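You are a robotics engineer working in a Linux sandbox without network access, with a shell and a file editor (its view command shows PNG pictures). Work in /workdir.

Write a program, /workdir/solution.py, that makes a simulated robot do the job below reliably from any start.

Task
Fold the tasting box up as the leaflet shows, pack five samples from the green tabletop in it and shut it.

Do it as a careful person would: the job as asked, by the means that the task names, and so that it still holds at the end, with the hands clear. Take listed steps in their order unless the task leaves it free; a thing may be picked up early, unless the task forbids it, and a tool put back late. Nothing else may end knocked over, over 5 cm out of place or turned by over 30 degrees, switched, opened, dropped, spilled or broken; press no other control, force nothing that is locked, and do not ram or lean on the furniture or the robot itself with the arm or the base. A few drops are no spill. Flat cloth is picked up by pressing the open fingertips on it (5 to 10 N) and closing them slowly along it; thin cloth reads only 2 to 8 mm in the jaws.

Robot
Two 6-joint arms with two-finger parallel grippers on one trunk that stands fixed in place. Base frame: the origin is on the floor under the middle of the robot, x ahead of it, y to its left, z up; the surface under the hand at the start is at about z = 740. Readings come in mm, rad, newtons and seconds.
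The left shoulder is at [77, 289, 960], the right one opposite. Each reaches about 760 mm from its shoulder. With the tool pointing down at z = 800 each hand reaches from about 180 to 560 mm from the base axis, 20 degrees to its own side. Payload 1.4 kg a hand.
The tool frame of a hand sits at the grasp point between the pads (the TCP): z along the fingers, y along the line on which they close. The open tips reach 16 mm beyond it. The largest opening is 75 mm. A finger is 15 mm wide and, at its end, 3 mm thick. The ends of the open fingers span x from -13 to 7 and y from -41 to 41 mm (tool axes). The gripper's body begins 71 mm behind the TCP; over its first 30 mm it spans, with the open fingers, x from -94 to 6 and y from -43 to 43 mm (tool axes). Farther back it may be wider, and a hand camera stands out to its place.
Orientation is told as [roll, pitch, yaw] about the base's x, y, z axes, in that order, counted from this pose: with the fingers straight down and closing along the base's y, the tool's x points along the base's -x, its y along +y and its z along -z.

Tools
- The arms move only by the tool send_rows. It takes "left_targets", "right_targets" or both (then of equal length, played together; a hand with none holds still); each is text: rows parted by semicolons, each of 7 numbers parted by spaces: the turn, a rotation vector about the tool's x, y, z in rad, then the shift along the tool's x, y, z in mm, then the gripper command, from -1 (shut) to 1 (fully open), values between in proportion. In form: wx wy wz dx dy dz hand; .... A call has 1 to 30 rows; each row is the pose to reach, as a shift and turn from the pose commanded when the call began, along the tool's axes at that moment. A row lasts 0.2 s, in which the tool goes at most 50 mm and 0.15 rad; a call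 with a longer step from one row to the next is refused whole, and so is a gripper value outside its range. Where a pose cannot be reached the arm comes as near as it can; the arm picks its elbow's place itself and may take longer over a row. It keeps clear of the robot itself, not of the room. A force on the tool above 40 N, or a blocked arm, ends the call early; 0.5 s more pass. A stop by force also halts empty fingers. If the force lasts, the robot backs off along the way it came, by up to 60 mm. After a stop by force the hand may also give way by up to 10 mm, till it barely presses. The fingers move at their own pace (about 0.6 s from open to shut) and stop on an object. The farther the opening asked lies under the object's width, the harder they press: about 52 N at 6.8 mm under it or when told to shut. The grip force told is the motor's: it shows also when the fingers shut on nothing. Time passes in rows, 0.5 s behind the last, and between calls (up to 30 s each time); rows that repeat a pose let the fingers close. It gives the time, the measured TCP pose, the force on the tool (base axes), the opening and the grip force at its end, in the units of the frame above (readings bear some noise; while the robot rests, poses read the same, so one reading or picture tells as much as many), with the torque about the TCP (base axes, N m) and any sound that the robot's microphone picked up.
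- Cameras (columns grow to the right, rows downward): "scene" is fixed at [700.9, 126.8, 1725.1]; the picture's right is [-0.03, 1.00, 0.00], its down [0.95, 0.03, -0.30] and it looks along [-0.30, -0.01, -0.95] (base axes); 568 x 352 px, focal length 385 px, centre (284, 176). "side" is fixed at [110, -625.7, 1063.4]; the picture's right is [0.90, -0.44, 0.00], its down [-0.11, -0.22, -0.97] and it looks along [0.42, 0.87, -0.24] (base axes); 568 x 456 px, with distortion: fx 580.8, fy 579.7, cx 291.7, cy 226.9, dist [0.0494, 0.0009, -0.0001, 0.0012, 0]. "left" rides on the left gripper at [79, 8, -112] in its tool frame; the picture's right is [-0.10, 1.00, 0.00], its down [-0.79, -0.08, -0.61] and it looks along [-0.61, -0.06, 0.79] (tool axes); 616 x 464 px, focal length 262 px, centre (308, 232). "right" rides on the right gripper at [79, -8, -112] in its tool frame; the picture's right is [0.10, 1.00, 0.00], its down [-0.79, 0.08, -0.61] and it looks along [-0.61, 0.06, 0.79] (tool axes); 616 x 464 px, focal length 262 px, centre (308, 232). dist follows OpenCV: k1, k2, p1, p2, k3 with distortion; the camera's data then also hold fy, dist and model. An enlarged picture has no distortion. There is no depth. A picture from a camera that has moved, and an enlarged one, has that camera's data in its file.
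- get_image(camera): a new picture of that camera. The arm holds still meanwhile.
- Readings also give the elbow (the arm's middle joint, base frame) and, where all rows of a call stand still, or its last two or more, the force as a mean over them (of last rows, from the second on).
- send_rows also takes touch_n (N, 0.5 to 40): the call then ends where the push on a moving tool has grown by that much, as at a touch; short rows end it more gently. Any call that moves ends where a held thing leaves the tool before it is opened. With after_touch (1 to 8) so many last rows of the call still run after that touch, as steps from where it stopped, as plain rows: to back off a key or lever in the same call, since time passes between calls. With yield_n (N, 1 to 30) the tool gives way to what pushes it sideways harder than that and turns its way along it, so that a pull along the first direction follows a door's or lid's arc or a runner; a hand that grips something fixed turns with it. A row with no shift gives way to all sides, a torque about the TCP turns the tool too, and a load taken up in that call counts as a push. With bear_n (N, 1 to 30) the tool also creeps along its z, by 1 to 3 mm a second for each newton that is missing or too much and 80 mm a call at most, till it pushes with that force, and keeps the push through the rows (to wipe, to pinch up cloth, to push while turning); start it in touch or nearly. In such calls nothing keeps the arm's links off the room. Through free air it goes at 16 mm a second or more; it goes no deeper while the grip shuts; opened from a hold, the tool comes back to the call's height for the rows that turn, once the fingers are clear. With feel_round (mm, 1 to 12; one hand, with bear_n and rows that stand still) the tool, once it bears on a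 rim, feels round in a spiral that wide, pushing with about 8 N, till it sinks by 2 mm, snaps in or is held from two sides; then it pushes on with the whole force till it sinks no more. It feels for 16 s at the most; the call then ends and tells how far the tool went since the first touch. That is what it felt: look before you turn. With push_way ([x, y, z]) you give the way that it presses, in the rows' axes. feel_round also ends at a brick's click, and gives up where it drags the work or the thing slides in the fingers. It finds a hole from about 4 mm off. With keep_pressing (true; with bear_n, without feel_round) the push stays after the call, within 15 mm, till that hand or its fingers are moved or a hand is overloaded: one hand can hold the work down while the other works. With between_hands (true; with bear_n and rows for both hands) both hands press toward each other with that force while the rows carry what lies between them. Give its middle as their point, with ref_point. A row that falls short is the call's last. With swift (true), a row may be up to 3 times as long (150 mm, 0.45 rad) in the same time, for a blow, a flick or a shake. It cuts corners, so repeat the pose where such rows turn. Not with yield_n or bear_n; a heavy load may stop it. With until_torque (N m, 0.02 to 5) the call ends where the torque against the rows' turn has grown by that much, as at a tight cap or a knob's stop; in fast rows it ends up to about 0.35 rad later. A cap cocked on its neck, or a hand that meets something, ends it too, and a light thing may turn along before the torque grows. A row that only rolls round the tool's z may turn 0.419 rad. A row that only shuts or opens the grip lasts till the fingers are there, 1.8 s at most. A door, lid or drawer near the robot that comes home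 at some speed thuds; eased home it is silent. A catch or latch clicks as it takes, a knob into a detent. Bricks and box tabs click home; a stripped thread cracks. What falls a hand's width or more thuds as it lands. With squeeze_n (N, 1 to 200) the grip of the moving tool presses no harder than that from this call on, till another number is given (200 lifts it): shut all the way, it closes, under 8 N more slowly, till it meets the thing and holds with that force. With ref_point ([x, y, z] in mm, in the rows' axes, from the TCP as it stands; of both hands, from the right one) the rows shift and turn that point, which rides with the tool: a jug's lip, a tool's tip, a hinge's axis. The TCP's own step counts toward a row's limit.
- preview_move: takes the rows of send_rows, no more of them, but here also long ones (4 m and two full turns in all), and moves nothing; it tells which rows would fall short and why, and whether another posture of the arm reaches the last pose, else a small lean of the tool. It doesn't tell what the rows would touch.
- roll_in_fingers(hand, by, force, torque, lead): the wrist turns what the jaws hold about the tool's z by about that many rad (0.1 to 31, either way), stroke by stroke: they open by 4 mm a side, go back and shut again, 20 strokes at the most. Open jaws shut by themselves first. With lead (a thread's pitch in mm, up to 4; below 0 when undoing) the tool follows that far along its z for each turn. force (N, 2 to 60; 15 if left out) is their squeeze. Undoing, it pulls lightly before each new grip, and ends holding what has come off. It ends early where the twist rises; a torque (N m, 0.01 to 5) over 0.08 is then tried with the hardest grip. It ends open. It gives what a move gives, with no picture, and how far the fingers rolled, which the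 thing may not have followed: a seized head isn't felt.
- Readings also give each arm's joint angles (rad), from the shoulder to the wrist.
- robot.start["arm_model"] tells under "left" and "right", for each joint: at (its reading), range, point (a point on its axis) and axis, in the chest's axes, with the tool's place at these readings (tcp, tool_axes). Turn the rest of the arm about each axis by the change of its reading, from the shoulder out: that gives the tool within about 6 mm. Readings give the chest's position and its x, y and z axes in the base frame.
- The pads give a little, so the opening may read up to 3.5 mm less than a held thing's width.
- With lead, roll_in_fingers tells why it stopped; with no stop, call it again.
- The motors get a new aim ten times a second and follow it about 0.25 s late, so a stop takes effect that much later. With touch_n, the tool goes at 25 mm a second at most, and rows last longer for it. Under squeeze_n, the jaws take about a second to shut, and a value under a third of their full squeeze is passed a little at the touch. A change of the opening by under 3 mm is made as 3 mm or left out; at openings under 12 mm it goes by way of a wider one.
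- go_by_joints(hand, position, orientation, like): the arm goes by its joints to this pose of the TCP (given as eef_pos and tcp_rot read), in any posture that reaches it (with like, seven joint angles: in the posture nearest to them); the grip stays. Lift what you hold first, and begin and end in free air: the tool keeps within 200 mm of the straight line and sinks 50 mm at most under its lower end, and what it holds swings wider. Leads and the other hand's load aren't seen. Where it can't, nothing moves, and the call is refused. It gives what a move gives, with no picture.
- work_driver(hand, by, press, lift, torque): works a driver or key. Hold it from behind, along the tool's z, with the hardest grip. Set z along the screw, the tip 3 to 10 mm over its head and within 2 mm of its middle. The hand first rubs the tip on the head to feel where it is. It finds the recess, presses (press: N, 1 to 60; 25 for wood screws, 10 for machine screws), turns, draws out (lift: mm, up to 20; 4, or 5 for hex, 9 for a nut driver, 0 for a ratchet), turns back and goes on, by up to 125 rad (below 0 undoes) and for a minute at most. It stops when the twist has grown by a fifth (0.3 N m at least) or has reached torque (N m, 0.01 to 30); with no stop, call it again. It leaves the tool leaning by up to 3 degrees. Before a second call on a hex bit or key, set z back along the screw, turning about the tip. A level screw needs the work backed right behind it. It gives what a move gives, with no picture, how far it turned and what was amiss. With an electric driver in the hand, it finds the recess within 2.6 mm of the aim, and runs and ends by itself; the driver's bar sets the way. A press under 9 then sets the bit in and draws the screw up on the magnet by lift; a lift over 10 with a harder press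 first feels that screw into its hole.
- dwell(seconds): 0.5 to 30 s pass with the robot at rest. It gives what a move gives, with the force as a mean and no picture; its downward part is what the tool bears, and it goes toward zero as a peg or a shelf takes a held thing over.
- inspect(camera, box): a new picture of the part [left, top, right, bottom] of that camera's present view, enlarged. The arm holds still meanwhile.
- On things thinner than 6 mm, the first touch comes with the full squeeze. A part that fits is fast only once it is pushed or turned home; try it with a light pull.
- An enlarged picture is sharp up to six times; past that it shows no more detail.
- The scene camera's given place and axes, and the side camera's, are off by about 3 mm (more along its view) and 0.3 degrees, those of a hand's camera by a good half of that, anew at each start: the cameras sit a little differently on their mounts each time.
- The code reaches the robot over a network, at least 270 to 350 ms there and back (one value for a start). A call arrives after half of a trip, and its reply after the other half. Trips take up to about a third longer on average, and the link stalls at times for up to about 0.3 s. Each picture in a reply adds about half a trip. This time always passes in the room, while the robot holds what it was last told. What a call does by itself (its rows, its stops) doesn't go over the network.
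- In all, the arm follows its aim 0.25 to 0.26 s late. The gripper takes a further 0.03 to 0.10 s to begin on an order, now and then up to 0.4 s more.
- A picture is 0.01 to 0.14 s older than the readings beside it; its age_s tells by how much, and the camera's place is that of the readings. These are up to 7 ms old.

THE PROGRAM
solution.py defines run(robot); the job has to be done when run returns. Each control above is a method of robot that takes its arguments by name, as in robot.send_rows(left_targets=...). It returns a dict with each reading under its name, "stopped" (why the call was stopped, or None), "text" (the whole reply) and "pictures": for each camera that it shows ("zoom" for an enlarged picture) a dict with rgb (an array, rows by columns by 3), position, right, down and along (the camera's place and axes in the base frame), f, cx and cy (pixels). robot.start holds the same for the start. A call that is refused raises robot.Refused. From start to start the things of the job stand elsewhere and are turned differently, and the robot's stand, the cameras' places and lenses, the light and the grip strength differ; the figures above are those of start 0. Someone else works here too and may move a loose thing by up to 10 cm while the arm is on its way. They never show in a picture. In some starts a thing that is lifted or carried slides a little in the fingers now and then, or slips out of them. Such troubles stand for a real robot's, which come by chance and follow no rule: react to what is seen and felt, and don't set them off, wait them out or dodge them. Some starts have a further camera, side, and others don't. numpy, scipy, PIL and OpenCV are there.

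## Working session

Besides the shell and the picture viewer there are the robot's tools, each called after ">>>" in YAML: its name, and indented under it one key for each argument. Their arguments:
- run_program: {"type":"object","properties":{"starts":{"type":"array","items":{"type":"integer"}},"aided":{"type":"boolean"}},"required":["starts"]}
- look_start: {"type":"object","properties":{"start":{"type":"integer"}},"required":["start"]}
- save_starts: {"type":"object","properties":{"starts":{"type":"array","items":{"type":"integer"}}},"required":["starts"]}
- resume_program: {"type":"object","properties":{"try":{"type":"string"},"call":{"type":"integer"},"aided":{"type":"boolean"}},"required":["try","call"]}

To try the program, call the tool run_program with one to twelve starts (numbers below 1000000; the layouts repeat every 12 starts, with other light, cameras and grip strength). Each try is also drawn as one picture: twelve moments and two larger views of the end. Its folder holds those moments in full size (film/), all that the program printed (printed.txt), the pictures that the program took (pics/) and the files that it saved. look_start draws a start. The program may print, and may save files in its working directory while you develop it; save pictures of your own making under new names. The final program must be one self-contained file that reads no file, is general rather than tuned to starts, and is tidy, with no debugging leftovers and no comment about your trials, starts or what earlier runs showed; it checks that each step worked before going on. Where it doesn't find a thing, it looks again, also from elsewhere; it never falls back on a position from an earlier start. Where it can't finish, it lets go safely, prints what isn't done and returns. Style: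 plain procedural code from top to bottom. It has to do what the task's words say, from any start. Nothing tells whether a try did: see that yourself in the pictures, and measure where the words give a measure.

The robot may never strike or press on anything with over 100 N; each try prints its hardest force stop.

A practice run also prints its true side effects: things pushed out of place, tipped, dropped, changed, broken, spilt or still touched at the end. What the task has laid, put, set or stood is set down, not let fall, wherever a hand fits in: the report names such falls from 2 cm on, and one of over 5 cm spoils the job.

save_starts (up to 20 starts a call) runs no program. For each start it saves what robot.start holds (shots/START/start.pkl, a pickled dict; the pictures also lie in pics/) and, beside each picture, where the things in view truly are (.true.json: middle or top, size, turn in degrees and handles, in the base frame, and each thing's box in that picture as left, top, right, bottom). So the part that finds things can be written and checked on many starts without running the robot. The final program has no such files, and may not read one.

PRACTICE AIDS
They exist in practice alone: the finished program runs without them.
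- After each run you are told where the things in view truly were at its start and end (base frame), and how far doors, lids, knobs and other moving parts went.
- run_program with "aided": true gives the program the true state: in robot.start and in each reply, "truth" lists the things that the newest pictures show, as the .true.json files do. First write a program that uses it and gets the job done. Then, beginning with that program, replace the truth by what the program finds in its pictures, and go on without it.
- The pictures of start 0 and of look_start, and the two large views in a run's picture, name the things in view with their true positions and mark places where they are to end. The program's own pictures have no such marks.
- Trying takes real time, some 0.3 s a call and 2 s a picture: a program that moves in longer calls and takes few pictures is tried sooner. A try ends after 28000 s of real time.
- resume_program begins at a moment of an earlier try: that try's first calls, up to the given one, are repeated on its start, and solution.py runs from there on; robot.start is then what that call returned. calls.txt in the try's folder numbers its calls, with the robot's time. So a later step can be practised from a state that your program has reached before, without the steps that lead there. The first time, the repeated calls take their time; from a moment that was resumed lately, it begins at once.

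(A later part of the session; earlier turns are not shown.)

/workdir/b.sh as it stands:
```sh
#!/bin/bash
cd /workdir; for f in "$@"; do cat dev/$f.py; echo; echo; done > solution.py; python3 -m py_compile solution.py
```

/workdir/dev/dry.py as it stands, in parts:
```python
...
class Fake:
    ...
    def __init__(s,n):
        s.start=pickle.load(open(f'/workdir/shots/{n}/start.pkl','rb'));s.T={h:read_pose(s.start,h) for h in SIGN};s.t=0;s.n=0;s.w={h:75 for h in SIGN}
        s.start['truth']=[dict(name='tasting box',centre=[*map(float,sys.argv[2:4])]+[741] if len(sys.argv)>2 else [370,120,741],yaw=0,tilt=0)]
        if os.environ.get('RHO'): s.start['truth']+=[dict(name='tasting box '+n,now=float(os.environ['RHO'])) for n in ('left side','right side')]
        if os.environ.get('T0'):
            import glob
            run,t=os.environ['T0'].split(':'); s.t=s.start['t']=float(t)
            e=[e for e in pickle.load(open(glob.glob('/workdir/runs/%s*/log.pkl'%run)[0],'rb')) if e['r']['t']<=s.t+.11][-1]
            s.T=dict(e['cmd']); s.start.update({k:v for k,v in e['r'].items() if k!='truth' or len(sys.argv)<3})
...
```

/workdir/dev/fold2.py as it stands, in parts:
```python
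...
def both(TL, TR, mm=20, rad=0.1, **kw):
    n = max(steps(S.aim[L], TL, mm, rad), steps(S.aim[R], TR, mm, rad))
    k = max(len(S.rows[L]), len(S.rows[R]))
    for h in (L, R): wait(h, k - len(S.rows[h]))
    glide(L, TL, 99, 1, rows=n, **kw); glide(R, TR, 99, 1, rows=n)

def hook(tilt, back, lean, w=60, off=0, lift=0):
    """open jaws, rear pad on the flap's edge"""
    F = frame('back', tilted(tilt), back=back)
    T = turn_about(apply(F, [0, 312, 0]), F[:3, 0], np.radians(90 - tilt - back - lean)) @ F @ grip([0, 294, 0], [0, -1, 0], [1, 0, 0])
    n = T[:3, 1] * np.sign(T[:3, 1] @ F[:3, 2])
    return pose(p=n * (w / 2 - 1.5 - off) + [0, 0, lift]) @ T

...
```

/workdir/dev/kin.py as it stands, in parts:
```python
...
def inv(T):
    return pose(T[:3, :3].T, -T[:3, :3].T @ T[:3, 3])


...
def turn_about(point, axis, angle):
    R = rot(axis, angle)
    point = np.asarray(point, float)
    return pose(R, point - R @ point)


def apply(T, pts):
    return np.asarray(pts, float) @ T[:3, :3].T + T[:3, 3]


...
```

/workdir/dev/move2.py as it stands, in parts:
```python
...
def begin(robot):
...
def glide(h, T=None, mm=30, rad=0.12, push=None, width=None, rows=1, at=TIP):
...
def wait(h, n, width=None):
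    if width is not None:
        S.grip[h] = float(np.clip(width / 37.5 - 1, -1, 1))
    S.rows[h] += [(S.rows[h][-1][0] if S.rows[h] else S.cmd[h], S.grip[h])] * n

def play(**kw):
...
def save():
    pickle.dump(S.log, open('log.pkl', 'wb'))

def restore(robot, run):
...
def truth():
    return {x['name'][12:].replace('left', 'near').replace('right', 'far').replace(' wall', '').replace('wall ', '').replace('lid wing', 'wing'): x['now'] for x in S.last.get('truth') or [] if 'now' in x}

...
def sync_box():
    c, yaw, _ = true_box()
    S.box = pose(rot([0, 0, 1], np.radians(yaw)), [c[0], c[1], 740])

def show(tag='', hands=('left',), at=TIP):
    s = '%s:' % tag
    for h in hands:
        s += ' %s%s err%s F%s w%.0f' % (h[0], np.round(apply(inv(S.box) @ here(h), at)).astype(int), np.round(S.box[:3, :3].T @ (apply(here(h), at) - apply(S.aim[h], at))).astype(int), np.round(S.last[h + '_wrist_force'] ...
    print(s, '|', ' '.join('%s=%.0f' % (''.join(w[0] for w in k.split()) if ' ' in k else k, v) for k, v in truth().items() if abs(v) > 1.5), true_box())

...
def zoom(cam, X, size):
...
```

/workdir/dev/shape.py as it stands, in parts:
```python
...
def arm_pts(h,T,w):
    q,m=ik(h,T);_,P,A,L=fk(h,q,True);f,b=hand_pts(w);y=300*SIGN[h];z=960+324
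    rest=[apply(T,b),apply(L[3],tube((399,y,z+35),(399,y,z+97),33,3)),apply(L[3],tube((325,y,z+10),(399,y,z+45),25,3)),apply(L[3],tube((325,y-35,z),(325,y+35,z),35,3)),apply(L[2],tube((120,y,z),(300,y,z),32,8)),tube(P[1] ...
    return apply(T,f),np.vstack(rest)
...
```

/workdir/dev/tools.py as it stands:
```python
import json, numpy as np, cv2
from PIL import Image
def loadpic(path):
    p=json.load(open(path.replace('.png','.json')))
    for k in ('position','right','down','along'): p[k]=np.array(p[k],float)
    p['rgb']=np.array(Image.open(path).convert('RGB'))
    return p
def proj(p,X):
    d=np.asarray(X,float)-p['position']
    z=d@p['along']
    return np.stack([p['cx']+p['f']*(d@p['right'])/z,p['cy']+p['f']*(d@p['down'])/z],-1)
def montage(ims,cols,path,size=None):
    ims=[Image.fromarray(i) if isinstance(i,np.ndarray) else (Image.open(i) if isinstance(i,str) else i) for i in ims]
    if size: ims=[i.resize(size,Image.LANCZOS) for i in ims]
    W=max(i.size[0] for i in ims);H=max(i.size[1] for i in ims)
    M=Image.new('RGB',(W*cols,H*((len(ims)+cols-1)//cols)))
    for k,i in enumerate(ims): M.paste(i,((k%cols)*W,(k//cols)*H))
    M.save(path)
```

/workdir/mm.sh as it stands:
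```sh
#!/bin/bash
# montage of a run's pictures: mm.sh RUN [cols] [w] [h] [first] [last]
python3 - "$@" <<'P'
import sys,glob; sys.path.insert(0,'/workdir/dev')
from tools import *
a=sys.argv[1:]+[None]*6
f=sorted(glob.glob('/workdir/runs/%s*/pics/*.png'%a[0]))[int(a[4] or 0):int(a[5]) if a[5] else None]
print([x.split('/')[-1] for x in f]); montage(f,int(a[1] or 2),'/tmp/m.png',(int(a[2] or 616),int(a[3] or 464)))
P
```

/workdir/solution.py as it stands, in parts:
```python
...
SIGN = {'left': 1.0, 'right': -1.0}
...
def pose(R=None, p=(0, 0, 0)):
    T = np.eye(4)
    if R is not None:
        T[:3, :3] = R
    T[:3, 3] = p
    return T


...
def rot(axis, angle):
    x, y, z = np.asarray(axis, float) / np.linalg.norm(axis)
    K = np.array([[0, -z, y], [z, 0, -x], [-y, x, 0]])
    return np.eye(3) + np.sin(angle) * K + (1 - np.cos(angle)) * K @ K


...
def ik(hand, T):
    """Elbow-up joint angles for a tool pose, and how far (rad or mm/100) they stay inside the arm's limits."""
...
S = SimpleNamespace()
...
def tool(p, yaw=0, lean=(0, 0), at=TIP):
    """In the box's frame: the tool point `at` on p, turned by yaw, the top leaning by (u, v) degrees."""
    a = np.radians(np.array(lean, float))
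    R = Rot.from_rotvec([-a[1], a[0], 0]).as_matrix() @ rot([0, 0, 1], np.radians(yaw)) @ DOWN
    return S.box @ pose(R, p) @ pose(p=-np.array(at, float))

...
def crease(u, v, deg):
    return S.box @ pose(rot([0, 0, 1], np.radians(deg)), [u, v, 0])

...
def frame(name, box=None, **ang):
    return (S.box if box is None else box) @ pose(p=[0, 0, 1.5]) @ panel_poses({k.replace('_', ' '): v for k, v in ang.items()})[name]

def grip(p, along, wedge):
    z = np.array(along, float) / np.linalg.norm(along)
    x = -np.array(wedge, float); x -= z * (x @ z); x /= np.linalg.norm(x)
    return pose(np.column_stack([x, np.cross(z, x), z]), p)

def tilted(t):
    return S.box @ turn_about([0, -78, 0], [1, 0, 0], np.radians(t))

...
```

>>> resume_program:
  try: "036_start0"
  call: 138
  aided: true

```text
start 0: the program ran to its end; ended at 445 s after 18 calls; force stops 0; side effects: tasting box front is still touched; tasting box inner is still touched; picture: runs/037_start0/film.png
truly, at the start (base frame, mm): tasting box middle [419.0, 137.0, 741.0], turned 5.0 degrees; sample middle [547.0, -97.0, 751.0], turned -93.0 degrees; tasting box inside top [418.0, 139.0, 743.0], turned 5.0 degrees; sample middle [363.0, -113.0, 751.0], turned -84.0 degrees; sample middle [502.0, -109.0, 751.0], turned -87.0 degrees; sample middle [447.0, -107.0, 751.0], turned -86.0 degrees; sample middle [621.0, -152.0, 751.0], turned -75.0 degrees; tasting box left side middle [297.0, 127.0, 741.0], turned to -0.0 degrees (shut 90.0, open 0.0); tasting box left front ear middle [306.0, 24.0, 741.0], turned to -0.0 degrees (shut 90.0, open 0.0); tasting box left back ear middle [288.0, 228.0, 741.0], turned to 0.0 degrees (shut 90.0, open 0.0); tasting box front wall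 middle [427.0, 35.0, 741.0], turned to -0.0 degrees (shut 90.0, open 0.0); tasting box wall top middle [430.0, 6.0, 741.0], turned to 0.0 degrees (shut 90.0, open 0.0); tasting box back wall middle [410.0, 239.0, 741.0], turned to 0.0 degrees (shut 90.0, open 0.0); tasting box inner wall middle [432.0, -22.0, 741.0], turned to 0.0 degrees (shut 90.0, open 0.0); tasting box left lid wing middle [291.0, 329.0, 741.0], turned to 0.0 degrees (shut 90.0, open 0.0); tasting box right side middle [540.0, 147.0, 741.0], turned to -0.0 degrees (shut 90.0, open 0.0)
truly, at the end (base frame, mm): tasting box middle [476.0, 108.0, 743.0], turned 45.0 degrees; sample middle [547.0, -97.0, 751.0], turned -93.0 degrees; tasting box inside top [475.0, 109.0, 745.0], turned 45.0 degrees; sample middle [363.0, -113.0, 751.0], turned -84.0 degrees; sample middle [502.0, -109.0, 751.0], turned -87.0 degrees; sample middle [447.0, -107.0, 751.0], turned -86.0 degrees; sample middle [621.0, -152.0, 751.0], turned -75.0 degrees; tasting box left front ear middle [480.0, 8.0, 769.0], turned to 89.6 degrees (shut 90.0, open 0.0); tasting box front wall middle [531.0, 53.0, 769.0], turned to 89.7 degrees (shut 90.0, open 0.0); tasting box inner wall middle [526.0, 58.0, 770.0], turned to 96.8 degrees (shut 90.0, open 0.0); tasting box wall top middle [528.0, 56.0, 794.0], turned to 83.8 degrees (shut 90.0, open 0.0); tasting box left side middle [408.0, 39.0, 768.0], turned to 88.9 degrees (shut 90.0, open 0.0); tasting box right front ear middle [576.0, 104.0, 769.0], turned to 89.6 degrees (shut 90.0, open 0.0); tasting box left back ear middle [372.0, 115.0, 769.0], turned to 78.6 degrees (shut 90.0, open 0.0); tasting box right side middle [545.0, 176.0, 769.0], turned to 88.9 degrees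 (shut 90.0, open 0.0); tasting box back wall middle [404.0, 180.0, 742.0], turned to -1.3 degrees (shut 90.0, open 0.0)
truly, parts that move: tasting box left side turns from 90 (shut) to 0 (open) degrees: -0 at the start, -0 to 89 on the way, 88.9 at the end; tasting box left front ear turns from 90 (shut) to 0 (open) degrees: -0 at the start, -0 to 89.6 on the way, 89.6 at the end; tasting box left back ear turns from 90 (shut) to 0 (open) degrees: 0 at the start, 0 to 78.7 on the way, 78.6 at the end; tasting box front wall turns from 90 (shut) to 0 (open) degrees: -0 at the start, -0 to 89.9 on the way, 89.7 at the end; tasting box wall top turns from 90 (shut) to 0 (open) degrees: 0 at the start, 0 to 83.8 on the way, 83.8 at the end; tasting box back wall turns from 90 (shut) to 0 (open) degrees: 0 at the start, -2 to 0.3 on the way, -1.3 at the end; tasting box inner wall turns from 90 (shut) to 0 (open) degrees: 0 at the start, 0 to 97 on the way, 96.8 at the end; tasting box left lid wing turns from 90 (shut) to 0 (open) degrees: 0 at the start, 0 to 0.2 on the way, 0.2 at the end
restored at 366.6 366.6
tilted: r[-40 -86  13] err[ 0 -5 -1] F[-12  -4   2] w8 | nfe=90 front=90 inner=97 top=84 ns=89 ffe=90 nbe=79 ([490.0, 99.0, 778.0], 44.0, 28)
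hook: l[ -4 235 154] err[-7  5 -2] F[-6  0 -1] w60 | nfe=90 front=90 inner=97 top=84 ns=89 ffe=90 ([489.0, 99.0, 779.0], 44.0, 28)
upright: l[  4  23 215] err[1 2 1] F[-8  4 -4] w60 r[-42 -75  13] err[-2 -2 -1] F[ 4  2 -2] w8 | nfe=90 front=90 inner=97 top=84 ns=89 ffe=90 nbe=79 fs=89 back=-2 ([479.0, 107.0, 743.0], 45.0, 1)
left: l[  6 220 213] err[ 3 -3  4] F[ 0 -2 -4] w60 | nfe=90 front=90 inner=97 top=84 ns=89 ffe=90 nbe=79 fs=89 ([478.0, 107.0, 743.0], 45.0, 1)
{'near front ear': 89.6, 'front': 89.9, 'inner': 96.7, 'top': 83.8, 'near side': 89.0, 'far front ear': 89.6, 'near back ear': 78.6, 'lid flap': 1.3, 'far side': 88.9}
pinched N=38: l[114 194 101] err[-5  5 -1] F[-1  1  3] w0 | nfe=90 front=90 inner=97 top=84 ns=89 ffe=90 lid=28 ([478.0, 107.0, 743.0], 45.0, 0)
rolled: l[ 67 145 140] err[-3  4  2] F[ 5 -2  1] w0 r[-42 -73  13] err[-2  0 -1] F[ 4  2 -2] w8 | nfe=90 front=90 inner=97 top=84 ns=89 ffe=90 lid=28 fbe=74 ([477.0, 107.0, 743.0], 45.0, 0)
left: l[ 93 199 218] err[0 2 3] F[-1 -2 -3] w30 | nfe=90 front=90 inner=97 top=84 ns=89 ffe=90 nbe=79 fs=89 ([477.0, 108.0, 743.0], 45.0, 0)
{'left hand out of reach, approached as far as the arm can': "row 18 (row 18: the arm would meet the robot's body; short by 5.0 mm and 0.0 rad)"}
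STOP stopped in row 18 (left hand): the arm was blocked (arm near the robot's body); the commanded pose is now the measured one
pinched N=0: l[-130  231  138] err[0 0 0] F[ 2  0 -3] w60 | nfe=90 front=90 inner=97 top=84 ns=89 ffe=90 nbe=79 ([477.0, 108.0, 743.0], 45.0, 0)
rolled: l[-71 144 141] err[-1  3  3] F[5 0 1] w0 r[-43 -73  13] err[-3  0 -1] F[0 0 0] w8 | nfe=90 front=90 inner=97 top=84 ns=89 ffe=90 lid=28 nbe=79 ([477.0, 108.0, 743.0], 45.0, 0)
left: l[-93 195 221] err[ 0 -2  6] F[-1 -2 -4] w30 | nfe=90 front=90 inner=97 top=84 ns=89 ffe=90 nbe=79 fs=89 ([476.0, 108.0, 743.0], 45.0, 0)
```

```bash
cd /workdir && ./mm.sh 037 2 700 500; python3 - <<'E'
import pickle
L=pickle.load(open('/workdir/runs/037_start0/log.pkl','rb'))
for e in L[-16:-11]:
    print(e['r']['t'],[(x['name'][12:],x.get('centre'),x.get('now')) for x in e['r'].get('truth',[]) if 'lid' in x['name'] or 'back wall' in x['name']])
E
```

```text
['192_zoom.png', '199_zoom.png', '206_zoom.png', '210_zoom.png']
355.9 [('left lid wing', [278.0, 351.0, 742.0], 0.1)]
357.6 [('left lid wing', [278.0, 351.0, 742.0], 0.1)]
361.9 [('back wall', [393.0, 252.0, 742.0], 0.0), ('left lid wing', [276.0, 346.0, 742.0], 0.1)]
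366.6 [('back wall', [408.0, 184.0, 743.0], 0.3)]
369.5 [('lid flap', [308.0, 284.0, 912.0], 0.0), ('lid', [366.0, 225.0, 870.0], -0.3)]
```

View /tmp/m.png

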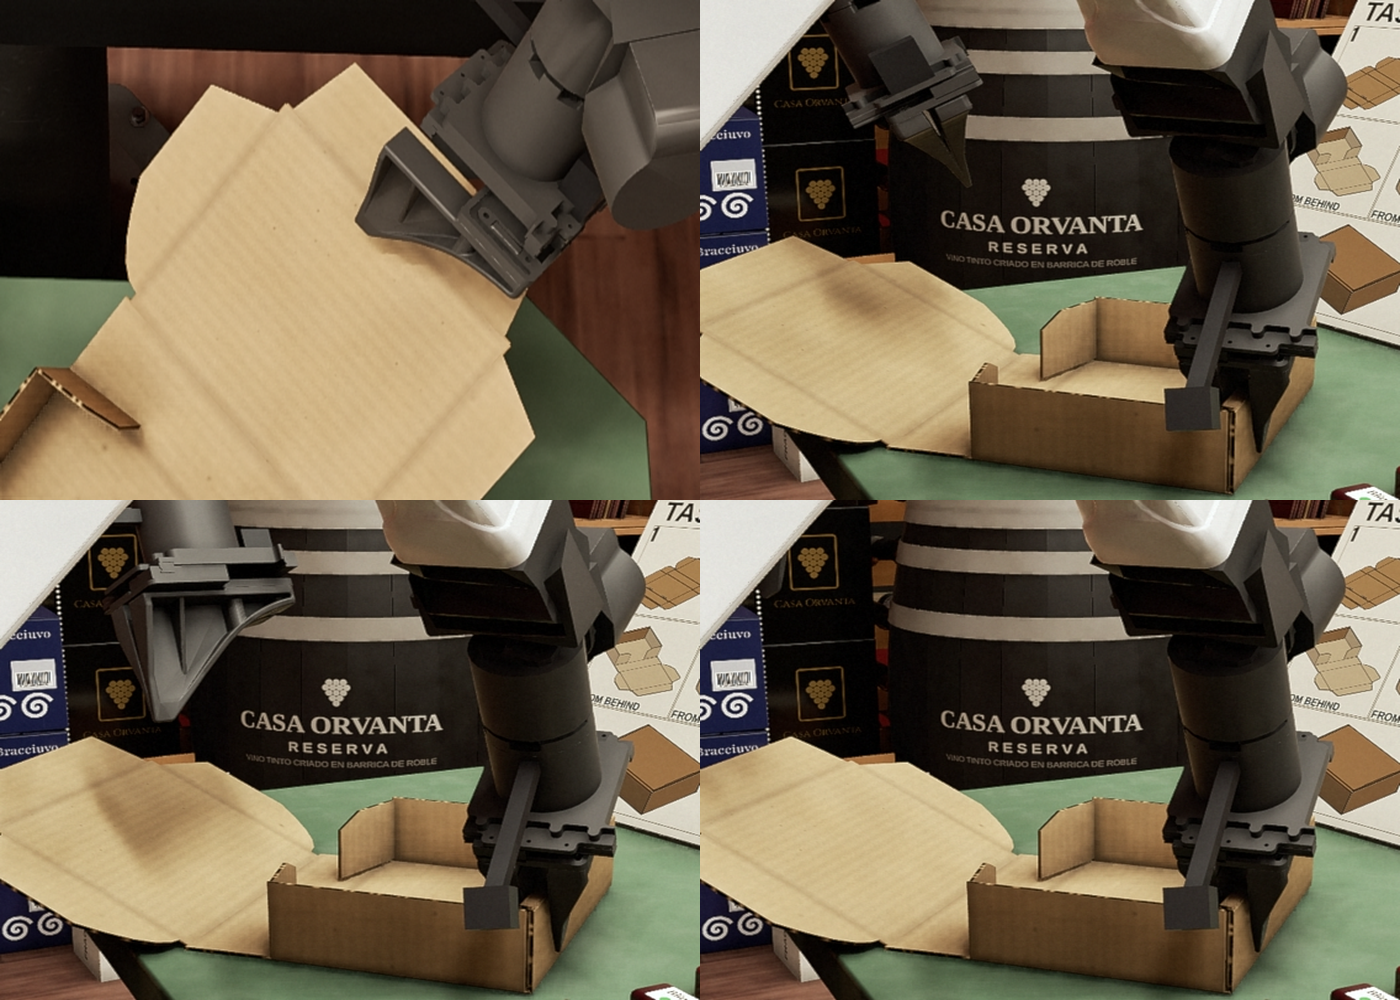

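```bash
cd /workdir
cat > /tmp/t3.py <<'E'
import sys,itertools; sys.path.insert(0,'/workdir'); sys.path.insert(0,'/workdir/dev')
from solution import *
import shape
from scipy.spatial import cKDTree
def body(h,P):
    return min(np.maximum(P[:,0]-135,P[:,2]-895).min(), (np.maximum(np.hypot(P[:,0]-60,P[:,1]-300*SIGN[h])-60,P[:,2]-1010)).min())
for x,y in ((410,80),(410,150)):
 for s in (-1,1):
  out=[]
  for yaw in (-30,-15,0,15,30,45,60,75):
    S.box=pose(rot([0,0,1],np.radians(yaw)),[x,y,740])
    name = ('near' if s < 0 else 'far') + ' wing'
    holds=[(('front',u,l),tool([u,-73,14],0,(l,0))) for u in (-50,0,50) for l in (-35,-15,10)]
    holds+=[(('side',u,l),tool([u,-25,20],90,(0,l))) for u in (-96,96) for l in (-40,)]
    holds+=[(('press',u,a,l),tool([u,-73,54],a,l)) for u in (-60,0,60) for a in (0,90) for l in ((0,-50),(-30,-35))]
    holds=[(k,cKDTree(np.vstack(shape.arm_pts('right',T,9)))) for k,T in holds if ik('right',T)[1]>0.1]
    for (beta,lid),(psi,wd) in itertools.product(((45,0),(45,15),(45,30),(60,30)),((0.15,1),(0.3,1),(0.75,-1))):
        G = grip([s * 120, 243, 0], [-s * np.sin(psi), -np.cos(psi), 0], [s*wd, 0, 0])
        Ts=[frame(name,back=beta,lid=lid,**{name:a})@G for a in (0,40,80,120,155)]
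        Ts+=[Ts[2]@pose(p=[0,0,-40]),Ts[0]@pose(p=[0,0,-40])]
        m=np.degrees(min(ik('left',T)[1] for T in Ts))
        if m<0: continue
        P=np.vstack([np.vstack(shape.arm_pts('left',T,3 if i<5 else 50))[:-82] for i,T in enumerate(Ts)])
        slab=body('left',P)
        if slab<0: continue
        d,k=max((t.query(P[::2])[0].min(),k) for k,t in holds)
        out.append((round(min(m/10,d/25,slab/20),1),'yaw',yaw,'ik',round(m),'hands',round(d),'body',round(slab),beta,lid,psi,wd,k))
  print(x,y,s)
  for o in sorted(out)[::-1][:9]: print('  ',*o)
E
time python3 /tmp/t3.py | sed 's/np.float64//g'
```

```text
410 80 -1
   1.0 yaw 60 ik 26 hands 74 body 20 45 30 0.15 1 ('press', -60, 0, (-30, -35))
   1.0 yaw 30 ik 10 hands 71 body 36 60 30 0.15 1 ('press', -60, 0, (0, -50))
   0.7 yaw 45 ik 28 hands 121 body 13 45 30 0.15 1 ('press', -60, 0, (-30, -35))
   0.7 yaw 30 ik 27 hands 154 body 13 45 30 0.15 1 ('press', -60, 0, (0, -50))
   0.7 yaw 15 ik 7 hands 72 body 25 60 30 0.3 1 ('press', 0, 0, (0, -50))
   0.6 yaw 60 ik 15 hands 53 body 12 45 30 0.3 1 ('press', -60, 0, (-30, -35))
   0.6 yaw 45 ik 6 hands 39 body 41 60 30 0.15 1 ('press', -60, 0, (-30, -35))
   0.4 yaw 75 ik 11 hands 10 body 26 45 30 0.3 1 ('front', -50, -35)
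   0.3 yaw 45 ik 19 hands 93 body 6 45 30 0.3 1 ('press', -60, 0, (-30, -35))
410 80 1
   3.1 yaw 60 ik 31 hands 184 body 85 45 15 0.3 1 ('press', -60, 0, (-30, -35))
   2.9 yaw 45 ik 29 hands 197 body 83 45 15 0.15 1 ('press', -60, 0, (-30, -35))
   2.9 yaw 45 ik 29 hands 184 body 85 45 15 0.3 1 ('press', -60, 0, (-30, -35))
   2.8 yaw 75 ik 28 hands 111 body 85 45 30 0.15 1 ('front', -50, -35)
   2.8 yaw 60 ik 28 hands 197 body 71 45 15 0.15 1 ('press', -60, 0, (-30, -35))
   2.7 yaw 60 ik 27 hands 151 body 118 45 30 0.15 1 ('press', -60, 0, (-30, -35))
   2.3 yaw 45 ik 23 hands 151 body 135 45 30 0.15 1 ('press', -60, 0, (-30, -35))
   2.1 yaw 75 ik 21 hands 138 body 57 45 15 0.3 1 ('front', -50, -35)
   2.0 yaw 75 ik 20 hands 86 body 99 45 30 0.3 1 ('front', -50, -35)
410 150 -1
   1.4 yaw 30 ik 14 hands 90 body 36 60 30 0.15 1 ('press', -60, 0, (0, -50))
   1.1 yaw 45 ik 11 hands 49 body 41 60 30 0.15 1 ('press', -60, 0, (-30, -35))
   1.0 yaw 60 ik 28 hands 102 body 20 45 30 0.15 1 ('press', -60, 0, (-30, -35))
   0.8 yaw 60 ik 8 hands 33 body 53 60 30 0.15 1 ('press', -60, 0, (-30, -35))
   0.7 yaw 45 ik 29 hands 130 body 13 45 30 0.15 1 ('press', -60, 0, (-30, -35))
   0.7 yaw 30 ik 10 hands 154 body 13 45 30 0.15 1 ('press', -60, 0, (0, -50))
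   0.7 yaw 30 ik 7 hands 60 body 25 60 30 0.3 1 ('press', -60, 0, (0, -50))
   0.6 yaw 60 ik 19 hands 79 body 12 45 30 0.3 1 ('press', -60, 0, (-30, -35))
   0.4 yaw 75 ik 26 hands 9 body 29 45 30 0.15 1 ('front', -50, -35)
410 150 1
   2.8 yaw 75 ik 28 hands 114 body 85 45 30 0.15 1 ('front', -50, -35)
   2.6 yaw 60 ik 26 hands 151 body 118 45 30 0.15 1 ('press', -60, 0, (-30, -35))
   2.4 yaw 60 ik 24 hands 184 body 71 45 15 0.3 1 ('press', -60, 0, (-30, -35))
   2.3 yaw 60 ik 23 hands 197 body 60 45 15 0.15 1 ('press', -60, 0, (-30, -35))
   2.0 yaw 75 ik 20 hands 92 body 99 45 30 0.3 1 ('front', -50, -35)
   1.9 yaw 45 ik 19 hands 151 body 120 45 30 0.15 1 ('press', -60, 0, (-30, -35))
   1.8 yaw 75 ik 28 hands 140 body 37 45 15 0.3 1 ('front', -50, -35)
   1.8 yaw 45 ik 18 hands 184 body 73 45 15 0.3 1 ('press', -60, 0, (-30, -35))
   1.7 yaw 60 ik 17 hands 141 body 117 45 30 0.3 1 ('press', -60, 0, (-30, -35))
real	0m8.147s
user	0m7.926s
sys	0m0.131s
```

```bash
cd /workdir && cat > dev/exp_c.py <<'E'
def run(robot):
    begin(robot); restore(robot, '035'); sync_box()
    try:
        glide(R, tool([0, -250, 150], 0, (-15, -10)), 30); play()
        T = tool([-96.5, 15, 20], -90, (0, -18))
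        glide(L, pose(p=[0, 0, 70]) @ T, 40, 0.14, width=36); wait(L, 1); glide(L, T, 12); wait(L, 1); wait(L, 4, 0); play(squeeze_n=200); show('pinched')
        about = lambda t: turn_about(apply(S.box, [0, 76.5, 1.5]), S.box[:3, 0], -np.radians(t)) @ T
        for t in (8, 16, 24, 32, 45, 60, 72, 82):
            glide(L, about(t), 8, 0.05, push=[0, 0, -7]); wait(L, 1); play(); show('t%d' % t)
            if t in (24, 82): zoom('side', [0, 60, 60], 400)
        for t in (60, 40, 20, 0): glide(L, about(t), 10, 0.08, push=[0, 0, -3])
        wait(L, 2); wait(L, 3, 30); glide(L, pose(p=[0, 0, 70]) @ T, 20); play(); zoom('side', [0, 60, 60], 400); wait(L, 1); play(); show('off')
    finally:
        save()
E
./b.sh kin boxmodel move2 fold1 fold2 exp_c; T0=035:356 python3 dev/dry.py 0 | grep -v '|'
```

```text
restored at 355.9 355.9Traceback (most recent call last):
  File "/workdir/dev/dry.py", line 46, in <module>
    f=Fake(int(sys.argv[1]));solution.run(f);print('time',f.t,'calls',f.n)
                             ~~~~~~~~~~~~^^^
  File "/workdir/solution.py", line 500, in run
    glide(L, about(t), 8, 0.05, push=[0, 0, -7]); wait(L, 1); play(); show('t%d' % t)
    ~~~~~^^^^^^^^^^^^^^^^^^^^^^^^^^^^^^^^^^^^^^^
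  File "/workdir/solution.py", line 212, in glide
    assert m > 0, (h, q, m)
           ^^^^^
AssertionError: ('left', array([-0.28973232,  0.42034144,  2.34572715,  0.81434133,  0.5611498 ,
       -2.08091753]), np.float64(-0.021917532565248976))
```

```bash
cd /workdir && cat > dev/exp_c.py <<'E'
def run(robot):
    begin(robot); restore(robot, '036')
    try:
        H = inv(S.box) @ tool([-40, -73, 14], 0, (-30, 0))
        S.box = pose(rot([0, 0, 1], np.radians(45)), [415, 125, 740])
        glide(R, S.box @ H, 10); wait(R, 2); wait(R, 3, 30); glide(R, pose(p=[0, 0, 70]) @ S.aim[R], 20); glide(R, pose(p=[0, -120, 30]) @ S.aim[R], 30); play(); sync_box()
        T = tool([96.5, 15, 20], -90, (0, -12))
        glide(L, pose(p=[0, 0, 70]) @ T, 40, 0.14, width=36); wait(L, 1); glide(L, T, 12); wait(L, 1); wait(L, 4, 0); play(squeeze_n=200); show('pinched')
        about = lambda t: turn_about(apply(S.box, [0, 76.5, 1.5]), S.box[:3, 0], -np.radians(t)) @ T
        for t in (8, 16, 24, 32, 45, 60, 72, 80):
            glide(L, about(t), 8, 0.05, push=[0, 0, -7]); wait(L, 1); play(); show('t%d' % t)
            if t in (24, 80): zoom('side', [0, 60, 60], 400)
        for t in (60, 40, 20, 0): glide(L, about(t), 10, 0.08, push=[0, 0, -3])
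        wait(L, 2); wait(L, 3, 30); glide(L, pose(p=[0, 0, 70]) @ T, 20); play(); zoom('side', [0, 60, 60], 400); wait(L, 1); play(); show('off')
    finally:
        save()
E
./b.sh kin boxmodel move2 fold1 fold2 exp_c; T0=036:366.6 python3 dev/dry.py 0 | grep -v '|'
```

```text
restored at 366.6 366.6Traceback (most recent call last):
  File "/workdir/dev/dry.py", line 46, in <module>
    f=Fake(int(sys.argv[1]));solution.run(f);print('time',f.t,'calls',f.n)
                             ~~~~~~~~~~~~^^^
  File "/workdir/solution.py", line 499, in run
    glide(L, pose(p=[0, 0, 70]) @ T, 40, 0.14, width=36); wait(L, 1); glide(L, T, 12); wait(L, 1); wait(L, 4, 0); play(squeeze_n=200); show('pinched')
    ~~~~~^^^^^^^^^^^^^^^^^^^^^^^^^^^^^^^^^^^^^^^^^^^^^^^
  File "/workdir/solution.py", line 212, in glide
    assert m > 0, (h, q, m)
           ^^^^^
AssertionError: ('left', array([ 0.28850477,  1.31635659,  0.24017101,  1.72936774,  1.64440953,
       -0.63279229]), np.float64(-0.19336773794955553))
```

```bash
cd /workdir && sed -i 's/yaw=0,tilt=0)\]/yaw=float(sys.argv[4]) if len(sys.argv)>4 else 0,tilt=0)]/' dev/dry.py && T0=036:366.6 python3 dev/dry.py 0 415 125 45 | grep -v '|'
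```

```text
restored at 366.6 366.6
!!! call 10 hands 279 body height -7
time 398.5999999999999 calls 15
```

```bash
cd /workdir && sed -i 's/\[96.5, 15, 20\]/[96.5, 0, 20]/; s/60, 72, 80)/60, 70, 78)/; s/(24, 80)/(24, 78)/' dev/exp_c.py && ./b.sh kin boxmodel move2 fold1 fold2 exp_c; T0=036:366.6 python3 dev/dry.py 0 415 125 45 | grep -v '|'
```

```text
restored at 366.6 366.6Traceback (most recent call last):
  File "/workdir/dev/dry.py", line 46, in <module>
    f=Fake(int(sys.argv[1]));solution.run(f);print('time',f.t,'calls',f.n)
                             ~~~~~~~~~~~~^^^
  File "/workdir/solution.py", line 499, in run
    glide(L, pose(p=[0, 0, 70]) @ T, 40, 0.14, width=36); wait(L, 1); glide(L, T, 12); wait(L, 1); wait(L, 4, 0); play(squeeze_n=200); show('pinched')
    ~~~~~^^^^^^^^^^^^^^^^^^^^^^^^^^^^^^^^^^^^^^^^^^^^^^^
  File "/workdir/solution.py", line 212, in glide
    assert m > 0, (h, q, m)
           ^^^^^
AssertionError: ('left', array([ 0.33703492,  1.23309634,  0.47295997,  1.63500277,  1.67135818,
       -0.48222877]), np.float64(-0.099002771883264))
```

```bash
cd /workdir && sed -i 's/(0, -12))/(0, -4))/; s/glide(L, pose(p=\[0, 0, 70\]) @ T, 40, 0.14, width=36)/glide(L, tool([60, 30, 110], -90, (0, 15)), 40, 0.14, width=36); glide(L, pose(p=[0, 0, 46]) @ T, 20)/; s/glide(L, pose(p=\[0, 0, 70\]) @ T, 20)/glide(L, pose(p=[0, 0, 46]) @ T, 20)/; s/70, 78)/68, 75)/; s/(24, 78)/(24, 75)/' dev/exp_c.py && ./b.sh kin boxmodel move2 fold1 fold2 exp_c; T0=036:366.6 python3 dev/dry.py 0 415 125 45 | grep -v '|'
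```

```text
restored at 366.6 366.6
!!! call 10 hands 274 body height -2
time 397.99999999999994 calls 15
```

>>> resume_program:
  try: "036_start0"
  call: 138
  aided: true

```text
start 0: the program ran to its end; ended at 401 s after 15 calls; force stops 0; side effects: none; picture: runs/038_start0/film.png
truly, at the start (base frame, mm): tasting box middle [419.0, 137.0, 741.0], turned 5.0 degrees; sample middle [547.0, -97.0, 751.0], turned -93.0 degrees; tasting box inside top [418.0, 139.0, 743.0], turned 5.0 degrees; sample middle [363.0, -113.0, 751.0], turned -84.0 degrees; sample middle [502.0, -109.0, 751.0], turned -87.0 degrees; sample middle [447.0, -107.0, 751.0], turned -86.0 degrees; sample middle [621.0, -152.0, 751.0], turned -75.0 degrees; tasting box left side middle [297.0, 127.0, 741.0], turned to -0.0 degrees (shut 90.0, open 0.0); tasting box left front ear middle [306.0, 24.0, 741.0], turned to -0.0 degrees (shut 90.0, open 0.0); tasting box left back ear middle [288.0, 228.0, 741.0], turned to 0.0 degrees (shut 90.0, open 0.0); tasting box front wall middle [427.0, 35.0, 741.0], turned to -0.0 degrees (shut 90.0, open 0.0); tasting box wall top middle [430.0, 6.0, 741.0], turned to 0.0 degrees (shut 90.0, open 0.0); tasting box back wall middle [410.0, 239.0, 741.0], turned to 0.0 degrees (shut 90.0, open 0.0); tasting box inner wall middle [432.0, -22.0, 741.0], turned to 0.0 degrees (shut 90.0, open 0.0); tasting box left lid wing middle [291.0, 329.0, 741.0], turned to 0.0 degrees (shut 90.0, open 0.0); tasting box right side middle [540.0, 147.0, 741.0], turned to -0.0 degrees (shut 90.0, open 0.0)
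truly, at the end (base frame, mm): tasting box middle [424.0, 119.0, 742.0], turned 44.0 degrees; sample middle [547.0, -97.0, 751.0], turned -93.0 degrees; tasting box inside top [423.0, 120.0, 744.0], turned 44.0 degrees; sample middle [363.0, -113.0, 751.0], turned -84.0 degrees; sample middle [502.0, -109.0, 751.0], turned -87.0 degrees; sample middle [447.0, -107.0, 751.0], turned -86.0 degrees; sample middle [621.0, -152.0, 751.0], turned -75.0 degrees; tasting box right side middle [494.0, 186.0, 768.0], turned to 88.8 degrees (shut 90.0, open 0.0); tasting box right back ear middle [418.0, 225.0, 769.0], turned to 74.5 degrees (shut 90.0, open 0.0); tasting box right front ear middle [524.0, 113.0, 768.0], turned to 89.8 degrees (shut 90.0, open 0.0); tasting box wall top middle [476.0, 66.0, 793.0], turned to 82.7 degrees (shut 90.0, open 0.0); tasting box inner wall middle [473.0, 68.0, 768.0], turned to 96.5 degrees (shut 90.0, open 0.0); tasting box front wall middle [478.0, 63.0, 767.0], turned to 89.5 degrees (shut 90.0, open 0.0); tasting box left front ear middle [427.0, 19.0, 768.0], turned to 89.9 degrees (shut 90.0, open 0.0); tasting box back wall middle [353.0, 192.0, 742.0], turned to -1.7 degrees (shut 90.0, open 0.0); tasting box left side middle [355.0, 51.0, 768.0], turned to 88.7 degrees (shut 90.0, open 0.0)
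truly, parts that move: tasting box left side turns from 90 (shut) to 0 (open) degrees: -0 at the start, -0 to 88.9 on the way, 88.7 at the end; tasting box left front ear turns from 90 (shut) to 0 (open) degrees: -0 at the start, -0 to 89.9 on the way, 89.9 at the end; tasting box left back ear turns from 90 (shut) to 0 (open) degrees: 0 at the start, 0 to 79.7 on the way, 79.7 at the end; tasting box front wall turns from 90 (shut) to 0 (open) degrees: -0 at the start, -0 to 89.6 on the way, 89.5 at the end; tasting box wall top turns from 90 (shut) to 0 (open) degrees: 0 at the start, 0 to 83.7 on the way, 82.7 at the end; tasting box back wall turns from 90 (shut) to 0 (open) degrees: 0 at the start, -1.7 to 21.8 on the way, -1.7 at the end; tasting box inner wall turns from 90 (shut) to 0 (open) degrees: 0 at the start, 0 to 96.9 on the way, 96.5 at the end; tasting box left lid wing turns from 90 (shut) to 0 (open) degrees: 0 at the start, 0 to 0 on the way, 0 at the end
restored at 366.6 366.6
pinched: l[95  5 22] err[-2  5  2] F[3 0 5] w2 | fs=89 fbe=74 ffe=90 inner=96 top=83 front=90 nfe=90 nbe=79 ([418.0, 118.0, 741.0], 45.0, 0)
t8: l[89 17 28] err[-8 14 -2] F[ 9 -4  5] w2 | fs=89 fbe=74 ffe=90 inner=96 top=83 front=90 back=5 nfe=90 nbe=79 ([405.0, 122.0, 748.0], 45.0, 5)
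t16: l[89 21 37] err[-8 13 -3] F[ 9 -3  6] w2 | fs=89 fbe=74 ffe=90 inner=96 top=83 front=90 nfe=90 back=12 nbe=79 ([404.0, 123.0, 757.0], 45.0, 12)
t24: l[85 34 41] err[-11  20  -8] F[ 8 -2  3] w2 | fs=89 fbe=74 ffe=90 inner=96 top=83 front=90 back=14 nfe=90 nbe=79 ([393.0, 129.0, 762.0], 46.0, 15)
t32: l[86 38 49] err[-10  17  -8] F[ 7 -2  3] w2 | fs=88 fbe=75 ffe=90 inner=96 top=83 front=90 back=15 nfe=90 nbe=79 ([391.0, 132.0, 771.0], 46.0, 19)
t45: l[85 52 57] err[-12  17 -12] F[ 6 -2  3] w2 | fs=88 fbe=76 ffe=90 inner=96 top=83 front=90 back=16 nfe=90 nbe=79 ([381.0, 140.0, 780.0], 47.0, 24)
t60: l[85 70 63] err[-12  15 -14] F[ 6 -3  3] w2 | fs=88 fbe=77 ffe=90 inner=96 top=83 front=90 back=18 nfe=90 nbe=79 ([369.0, 152.0, 786.0], 47.0, 27)
t68: l[84 79 60] err[-12  14 -20] F[ 2 -1  8] w2 | fs=88 fbe=78 ffe=90 inner=96 top=83 front=90 back=20 nfe=90 nbe=79 ([360.0, 159.0, 783.0], 47.0, 26)
t75: l[84 85 62] err[-12  11 -19] F[ 1 -2  8] w2 | fs=88 fbe=79 ffe=90 inner=96 top=83 front=90 back=22 nbe=80 fw=2 ([355.0, 164.0, 785.0], 47.0, 27)
off: l[97  0 68] err[0 0 2] F[-2  2 -3] w30 | fs=89 fbe=74 ffe=90 top=83 inner=96 front=90 nfe=90 back=-2 ns=89 ([424.0, 119.0, 742.0], 44.0, 1)
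```

```bash
cd /workdir
cat > /tmp/t4.py <<'E'
import sys,itertools; sys.path.insert(0,'/workdir'); sys.path.insert(0,'/workdir/dev')
from solution import *
import shape
from scipy.spatial import cKDTree
def body(h,P):
    return min(np.maximum(P[:,0]-135,P[:,2]-895).min(), (np.maximum(np.hypot(P[:,0]-60,P[:,1]-300*SIGN[h])-60,P[:,2]-1010)).min())
for x,y in ((410,60),(410,150),(470,100),(470,180)):
  out=[]
  for h,yaw,u,l,wd in itertools.product((L,R),range(0,100,15),(-30,30),(-40,-20,0,20),(0,180)):
    S.box=pose(rot([0,0,1],np.radians(yaw)),[x,y,740])
    T=tool([u,-73,16],wd,(l,0))
    Ts=[turn_about(apply(S.box,[0,76.5,1.5]),S.box[:3,0],-np.radians(t))@T for t in (0,25,50,70,88)]
    m=np.degrees(min(ik(h,T)[1] for T in Ts+[pose(p=[0,0,50])@T]))
    if m<0: continue
    b=body(h,np.vstack([np.vstack(shape.arm_pts(h,T,9))[:-82] for T in Ts]))
    out.append((round(min(m/10,b/20),1),h,'yaw',yaw,'ik',round(m),'body',round(b),u,l,wd))
  print(x,y)
  for o in sorted(out)[::-1][:7]: print('  ',*o)
print('wings with tilt')
for x,y in ((410,70),(410,150)):
 for s in (-1,1):
  out=[]
  for yaw,tilt in itertools.product((15,30,45,60,75),(0,15,30,45)):
    B=pose(rot([0,0,1],np.radians(yaw)),[x,y,740]); S.box=B; S.box=tilted(tilt)
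    name = ('near' if s < 0 else 'far') + ' wing'
    holds=[(('front',u,l),tool([u,-73,14],0,(l,0))) for u in (-50,0,50) for l in (-35,-15,10)]
    holds=[(k,cKDTree(np.vstack(shape.arm_pts('right',T,9)))) for k,T in holds if ik('right',T)[1]>0.1]
    if not holds: continue
    for (beta,lid),(psi,wd) in itertools.product(((42,0),),((0.15,1),(0.3,1))):
        G = grip([s * 120, 243, 0], [-s * np.sin(psi), -np.cos(psi), 0], [s*wd, 0, 0])
        Ts=[frame(name,back=beta,lid=lid,**{name:a})@G for a in (0,40,80,120,155)]
        Ts+=[Ts[2]@pose(p=[0,0,-40]),Ts[0]@pose(p=[0,0,-40])]
        m=np.degrees(min(ik('left',T)[1] for T in Ts))
        if m<0: continue
        P=np.vstack([np.vstack(shape.arm_pts('left',T,3 if i<5 else 50))[:-82] for i,T in enumerate(Ts)])
        slab=body('left',P)
        if slab<0: continue
        d,k=max((t.query(P[::2])[0].min(),k) for k,t in holds)
        out.append((round(min(m/10,d/25,slab/20),1),'yaw',yaw,'tilt',tilt,'ik',round(m),'hands',round(d),'body',round(slab),psi,k))
  print(x,y,s)
  for o in sorted(out)[::-1][:7]: print('  ',*o)
E
time python3 /tmp/t4.py | sed 's/np.float64//g'
```

```text
410 60
   0.9 left yaw 0 ik 9 body 136 30 -20 0
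   0.2 right yaw 60 ik 2 body 5 30 -20 0
   0.2 left yaw 15 ik 2 body 93 -30 0 0
   0.0 right yaw 60 ik 0 body 0 -30 -20 0
   -0.1 right yaw 45 ik 8 body -2 30 -40 0
   -0.7 right yaw 45 ik 4 body -14 -30 -40 0
   -1.1 right yaw 75 ik 14 body -23 -30 -20 0
410 150
   0.5 left yaw 30 ik 5 body 91 30 0 0
   0.1 right yaw 45 ik 2 body 2 30 -40 0
   0.1 left yaw 45 ik 1 body 86 30 20 0
   0.1 left yaw 15 ik 1 body 98 30 -20 0
   0.1 left yaw 0 ik 1 body 105 -30 -20 0
   0.0 left yaw 90 ik 0 body 14 -30 -20 180
   0.0 left yaw 0 ik 0 body 140 30 -20 0
470 100
   1.3 right yaw 45 ik 13 body 48 30 -40 0
   1.0 right yaw 60 ik 17 body 21 30 -40 0
   0.8 left yaw 0 ik 8 body 161 30 -20 0
   0.7 left yaw 0 ik 7 body 139 -30 -20 0
   0.5 right yaw 45 ik 10 body 10 -30 -40 0
   0.5 left yaw 15 ik 5 body 140 30 -20 0
   0.4 left yaw 0 ik 4 body 141 30 -40 0
470 180
   1.1 left yaw 15 ik 11 body 146 30 -20 0
   1.0 left yaw 0 ik 10 body 134 30 -40 0
   0.7 right yaw 45 ik 7 body 14 -30 -40 0
   0.6 left yaw 30 ik 6 body 99 -30 0 0
   0.5 left yaw 15 ik 5 body 100 -30 -20 0
   0.1 left yaw 0 ik 1 body 106 -30 -40 0
   -0.0 right yaw 60 ik 22 body 0 -30 -40 0
wings with tilt
410 70 -1
   1.6 yaw 75 tilt 15 ik 21 hands 39 body 36 0.15 ('front', -50, -35)
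   1.5 yaw 60 tilt 15 ik 35 hands 110 body 31 0.15 ('front', -50, -35)
   1.5 yaw 30 tilt 15 ik 19 hands 172 body 31 0.15 ('front', 50, -15)
   1.3 yaw 45 tilt 15 ik 30 hands 153 body 25 0.15 ('front', -50, -35)
   1.2 yaw 60 tilt 15 ik 26 hands 87 body 23 0.3 ('front', -50, -35)
   1.1 yaw 45 tilt 15 ik 29 hands 130 body 22 0.3 ('front', -50, -35)
   1.1 yaw 30 tilt 30 ik 11 hands 134 body 78 0.15 ('front', -50, -35)
410 70 1
   3.5 yaw 60 tilt 15 ik 35 hands 203 body 74 0.15 ('front', -50, -35)
   3.2 yaw 45 tilt 15 ik 32 hands 203 body 104 0.15 ('front', -50, -35)
   2.8 yaw 60 tilt 15 ik 28 hands 188 body 87 0.3 ('front', -50, -35)
   2.6 yaw 75 tilt 15 ik 26 hands 163 body 62 0.3 ('front', -50, -35)
   2.3 yaw 45 tilt 15 ik 23 hands 188 body 110 0.3 ('front', -50, -35)
   2.2 yaw 75 tilt 15 ik 24 hands 187 body 45 0.15 ('front', -50, -35)
   1.0 yaw 75 tilt 30 ik 10 hands 167 body 136 0.15 ('front', -50, -35)
410 150 -1
   1.8 yaw 75 tilt 15 ik 30 hands 75 body 36 0.15 ('front', -50, -35)
   1.5 yaw 75 tilt 15 ik 23 hands 54 body 29 0.3 ('front', -50, -35)
   1.5 yaw 60 tilt 15 ik 30 hands 141 body 31 0.15 ('front', -50, -35)
   1.2 yaw 60 tilt 15 ik 26 hands 115 body 23 0.3 ('front', -50, -35)
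   1.1 yaw 45 tilt 30 ik 11 hands 124 body 79 0.15 ('front', -50, -35)
   1.1 yaw 45 tilt 15 ik 21 hands 149 body 22 0.3 ('front', -50, -35)
   1.1 yaw 30 tilt 30 ik 11 hands 145 body 63 0.15 ('front', -50, -35)
410 150 1
   3.0 yaw 60 tilt 15 ik 30 hands 203 body 79 0.15 ('front', -50, -35)
   2.4 yaw 60 tilt 15 ik 24 hands 188 body 91 0.3 ('front', -50, -35)
   2.2 yaw 75 tilt 15 ik 27 hands 183 body 45 0.3 ('front', -50, -35)
   1.7 yaw 75 tilt 15 ik 31 hands 203 body 34 0.15 ('front', -50, -35)
   1.3 yaw 45 tilt 15 ik 13 hands 200 body 101 0.15 ('front', -50, -35)
   1.1 yaw 45 tilt 15 ik 11 hands 187 body 94 0.3 ('front', -50, -35)
   0.8 yaw 45 tilt 0 ik 8 hands 188 body 17 0.3 ('front', -50, -35)
real	0m4.559s
user	0m4.636s
sys	0m0.044s
```

```bash
cd /workdir && python3 - <<'E'
s=open('dev/fold2.py').read()
s=s[:s.index('def hook')]
s+='''def wing_grip(s, psi=0.2):
    return grip([s * 120, 243, 0], [-s * np.sin(psi), -np.cos(psi), 0], [s, 0, 0])

def at_point(T, F, X):
    return np.r_[F, np.cross(X - T[:3, 3], F)]

def pinch(h, T, w=60, back=50):
    glide(h, pose(p=[0, 0, 30]) @ T @ pose(p=[0, 0, -back]), 40, 0.14, width=w); glide(h, T @ pose(p=[0, 0, -back]), 20); glide(h, T, 12); wait(h, 1); wait(h, 4, 0); play(squeeze_n=200)
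    show('pinched N=%.0f' % S.last[h + '_grasp_force'], (h,))

def back_wall(H, tilt=40, top=86):
    G = wing_grip(1)
    for t in np.linspace(0, tilt, 5)[1:]: glide(R, tilted(t) @ H, 10, 0.06)
    wait(R, 1); play(); show('tilted', (R,))
    pinch(L, frame('back', tilted(tilt - 4)) @ G)
    for t, b in ((30, 12), (20, 26), (10, 40), (0, 54), (0, 68), (0, 78), (0, top)):
        F = frame('back', tilted(t), back=b); X = apply(F, [0, 127.7, 0]); f = F[:3, 2] * np.interp(b, [0, 15, 90], [0, 1.6, 4.6])
        TL, TR = F @ G, tilted(t) @ H
        glide(L, TL, 99, 1, push=at_point(TL, f, X), rows=4); glide(R, TR, 99, 1, push=at_point(TR, -f, X) + (at_point(TR, np.array([0, 0, -6]), TR[:3, 3]) if t == 0 else 0), rows=4)
        wait(L, 1); play(); show('b%d' % b, (L, R))
    zoom('side', [0, 60, 110], 420); S.robot.dwell(seconds=3)
    for t, b in ((0, 72), (0, 58), (17, 42)): both(frame('back', tilted(t), back=b) @ G, tilted(t) @ H, 12)
    wait(L, 1); play(); show('relaxed', (L, R))

def wing(s, tilt, back, top=152, dwell=8):
    name = ('near' if s < 0 else 'far') + ' wing'
    at = lambda a: frame(name, tilted(tilt), back=back, **{name: a}) @ wing_grip(s)
    for a in np.linspace(0, top, 13)[1:]: glide(L, at(a), rad=0.12)
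    wait(L, 3); play(); show('rolled', (L, R)); zoom('side', [0, 90, 110], 420)
    S.robot.dwell(seconds=dwell)
    for a in np.linspace(top, 88, 6)[1:]: glide(L, at(a), rad=0.14)
    wait(L, 1); wait(L, 3, 30); glide(L, S.aim[L] @ pose(p=[0, 0, -50]), 20); glide(L, pose(p=[0, 0, 30]) @ S.aim[L], 25); wait(L, 2); play(); show('left')
'''
open('dev/fold2.py','w').write(s)
E
cat > dev/exp_c.py <<'E'
def run(robot):
    begin(robot); restore(robot, '038'); sync_box()
    try:
        glide(L, tool([120, 120, 200], -45, (0, 25)), 30); play()
        H = inv(S.box) @ tool([-45, -73, 14], 0, (-33, 0))
        glide(R, pose(p=[0, 0, 60]) @ S.box @ H, 30, width=34); glide(R, S.box @ H, 10); wait(R, 1); wait(R, 4, 0); play(squeeze_n=200); show('held', (R,))
        S.box = pose(rot([0, 0, 1], np.radians(55)), [425, 120, 740])
        glide(R, S.box @ H, 10, 0.05); wait(R, 2); play(); show('moved', (R,))
        back_wall(H)
        wing(1, 17, 42)
        print(truth())
    finally:
        save()
E
./b.sh kin boxmodel move2 fold1 fold2 exp_c; tail -1 runs/038_start0/calls.txt; T0=038:401.5 python3 dev/dry.py 0 | grep -v '|'
```

```text
153 400.9 s send_rows
restored at 400.9 400.9
{'far side': 88.8, 'far back ear': 74.5, 'far front ear': 89.8, 'top': 82.7, 'inner': 96.5, 'front': 89.5, 'near front ear': 89.9, 'back': -1.7, 'near side': 88.7}
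time 445.8500000000002 calls 19
```

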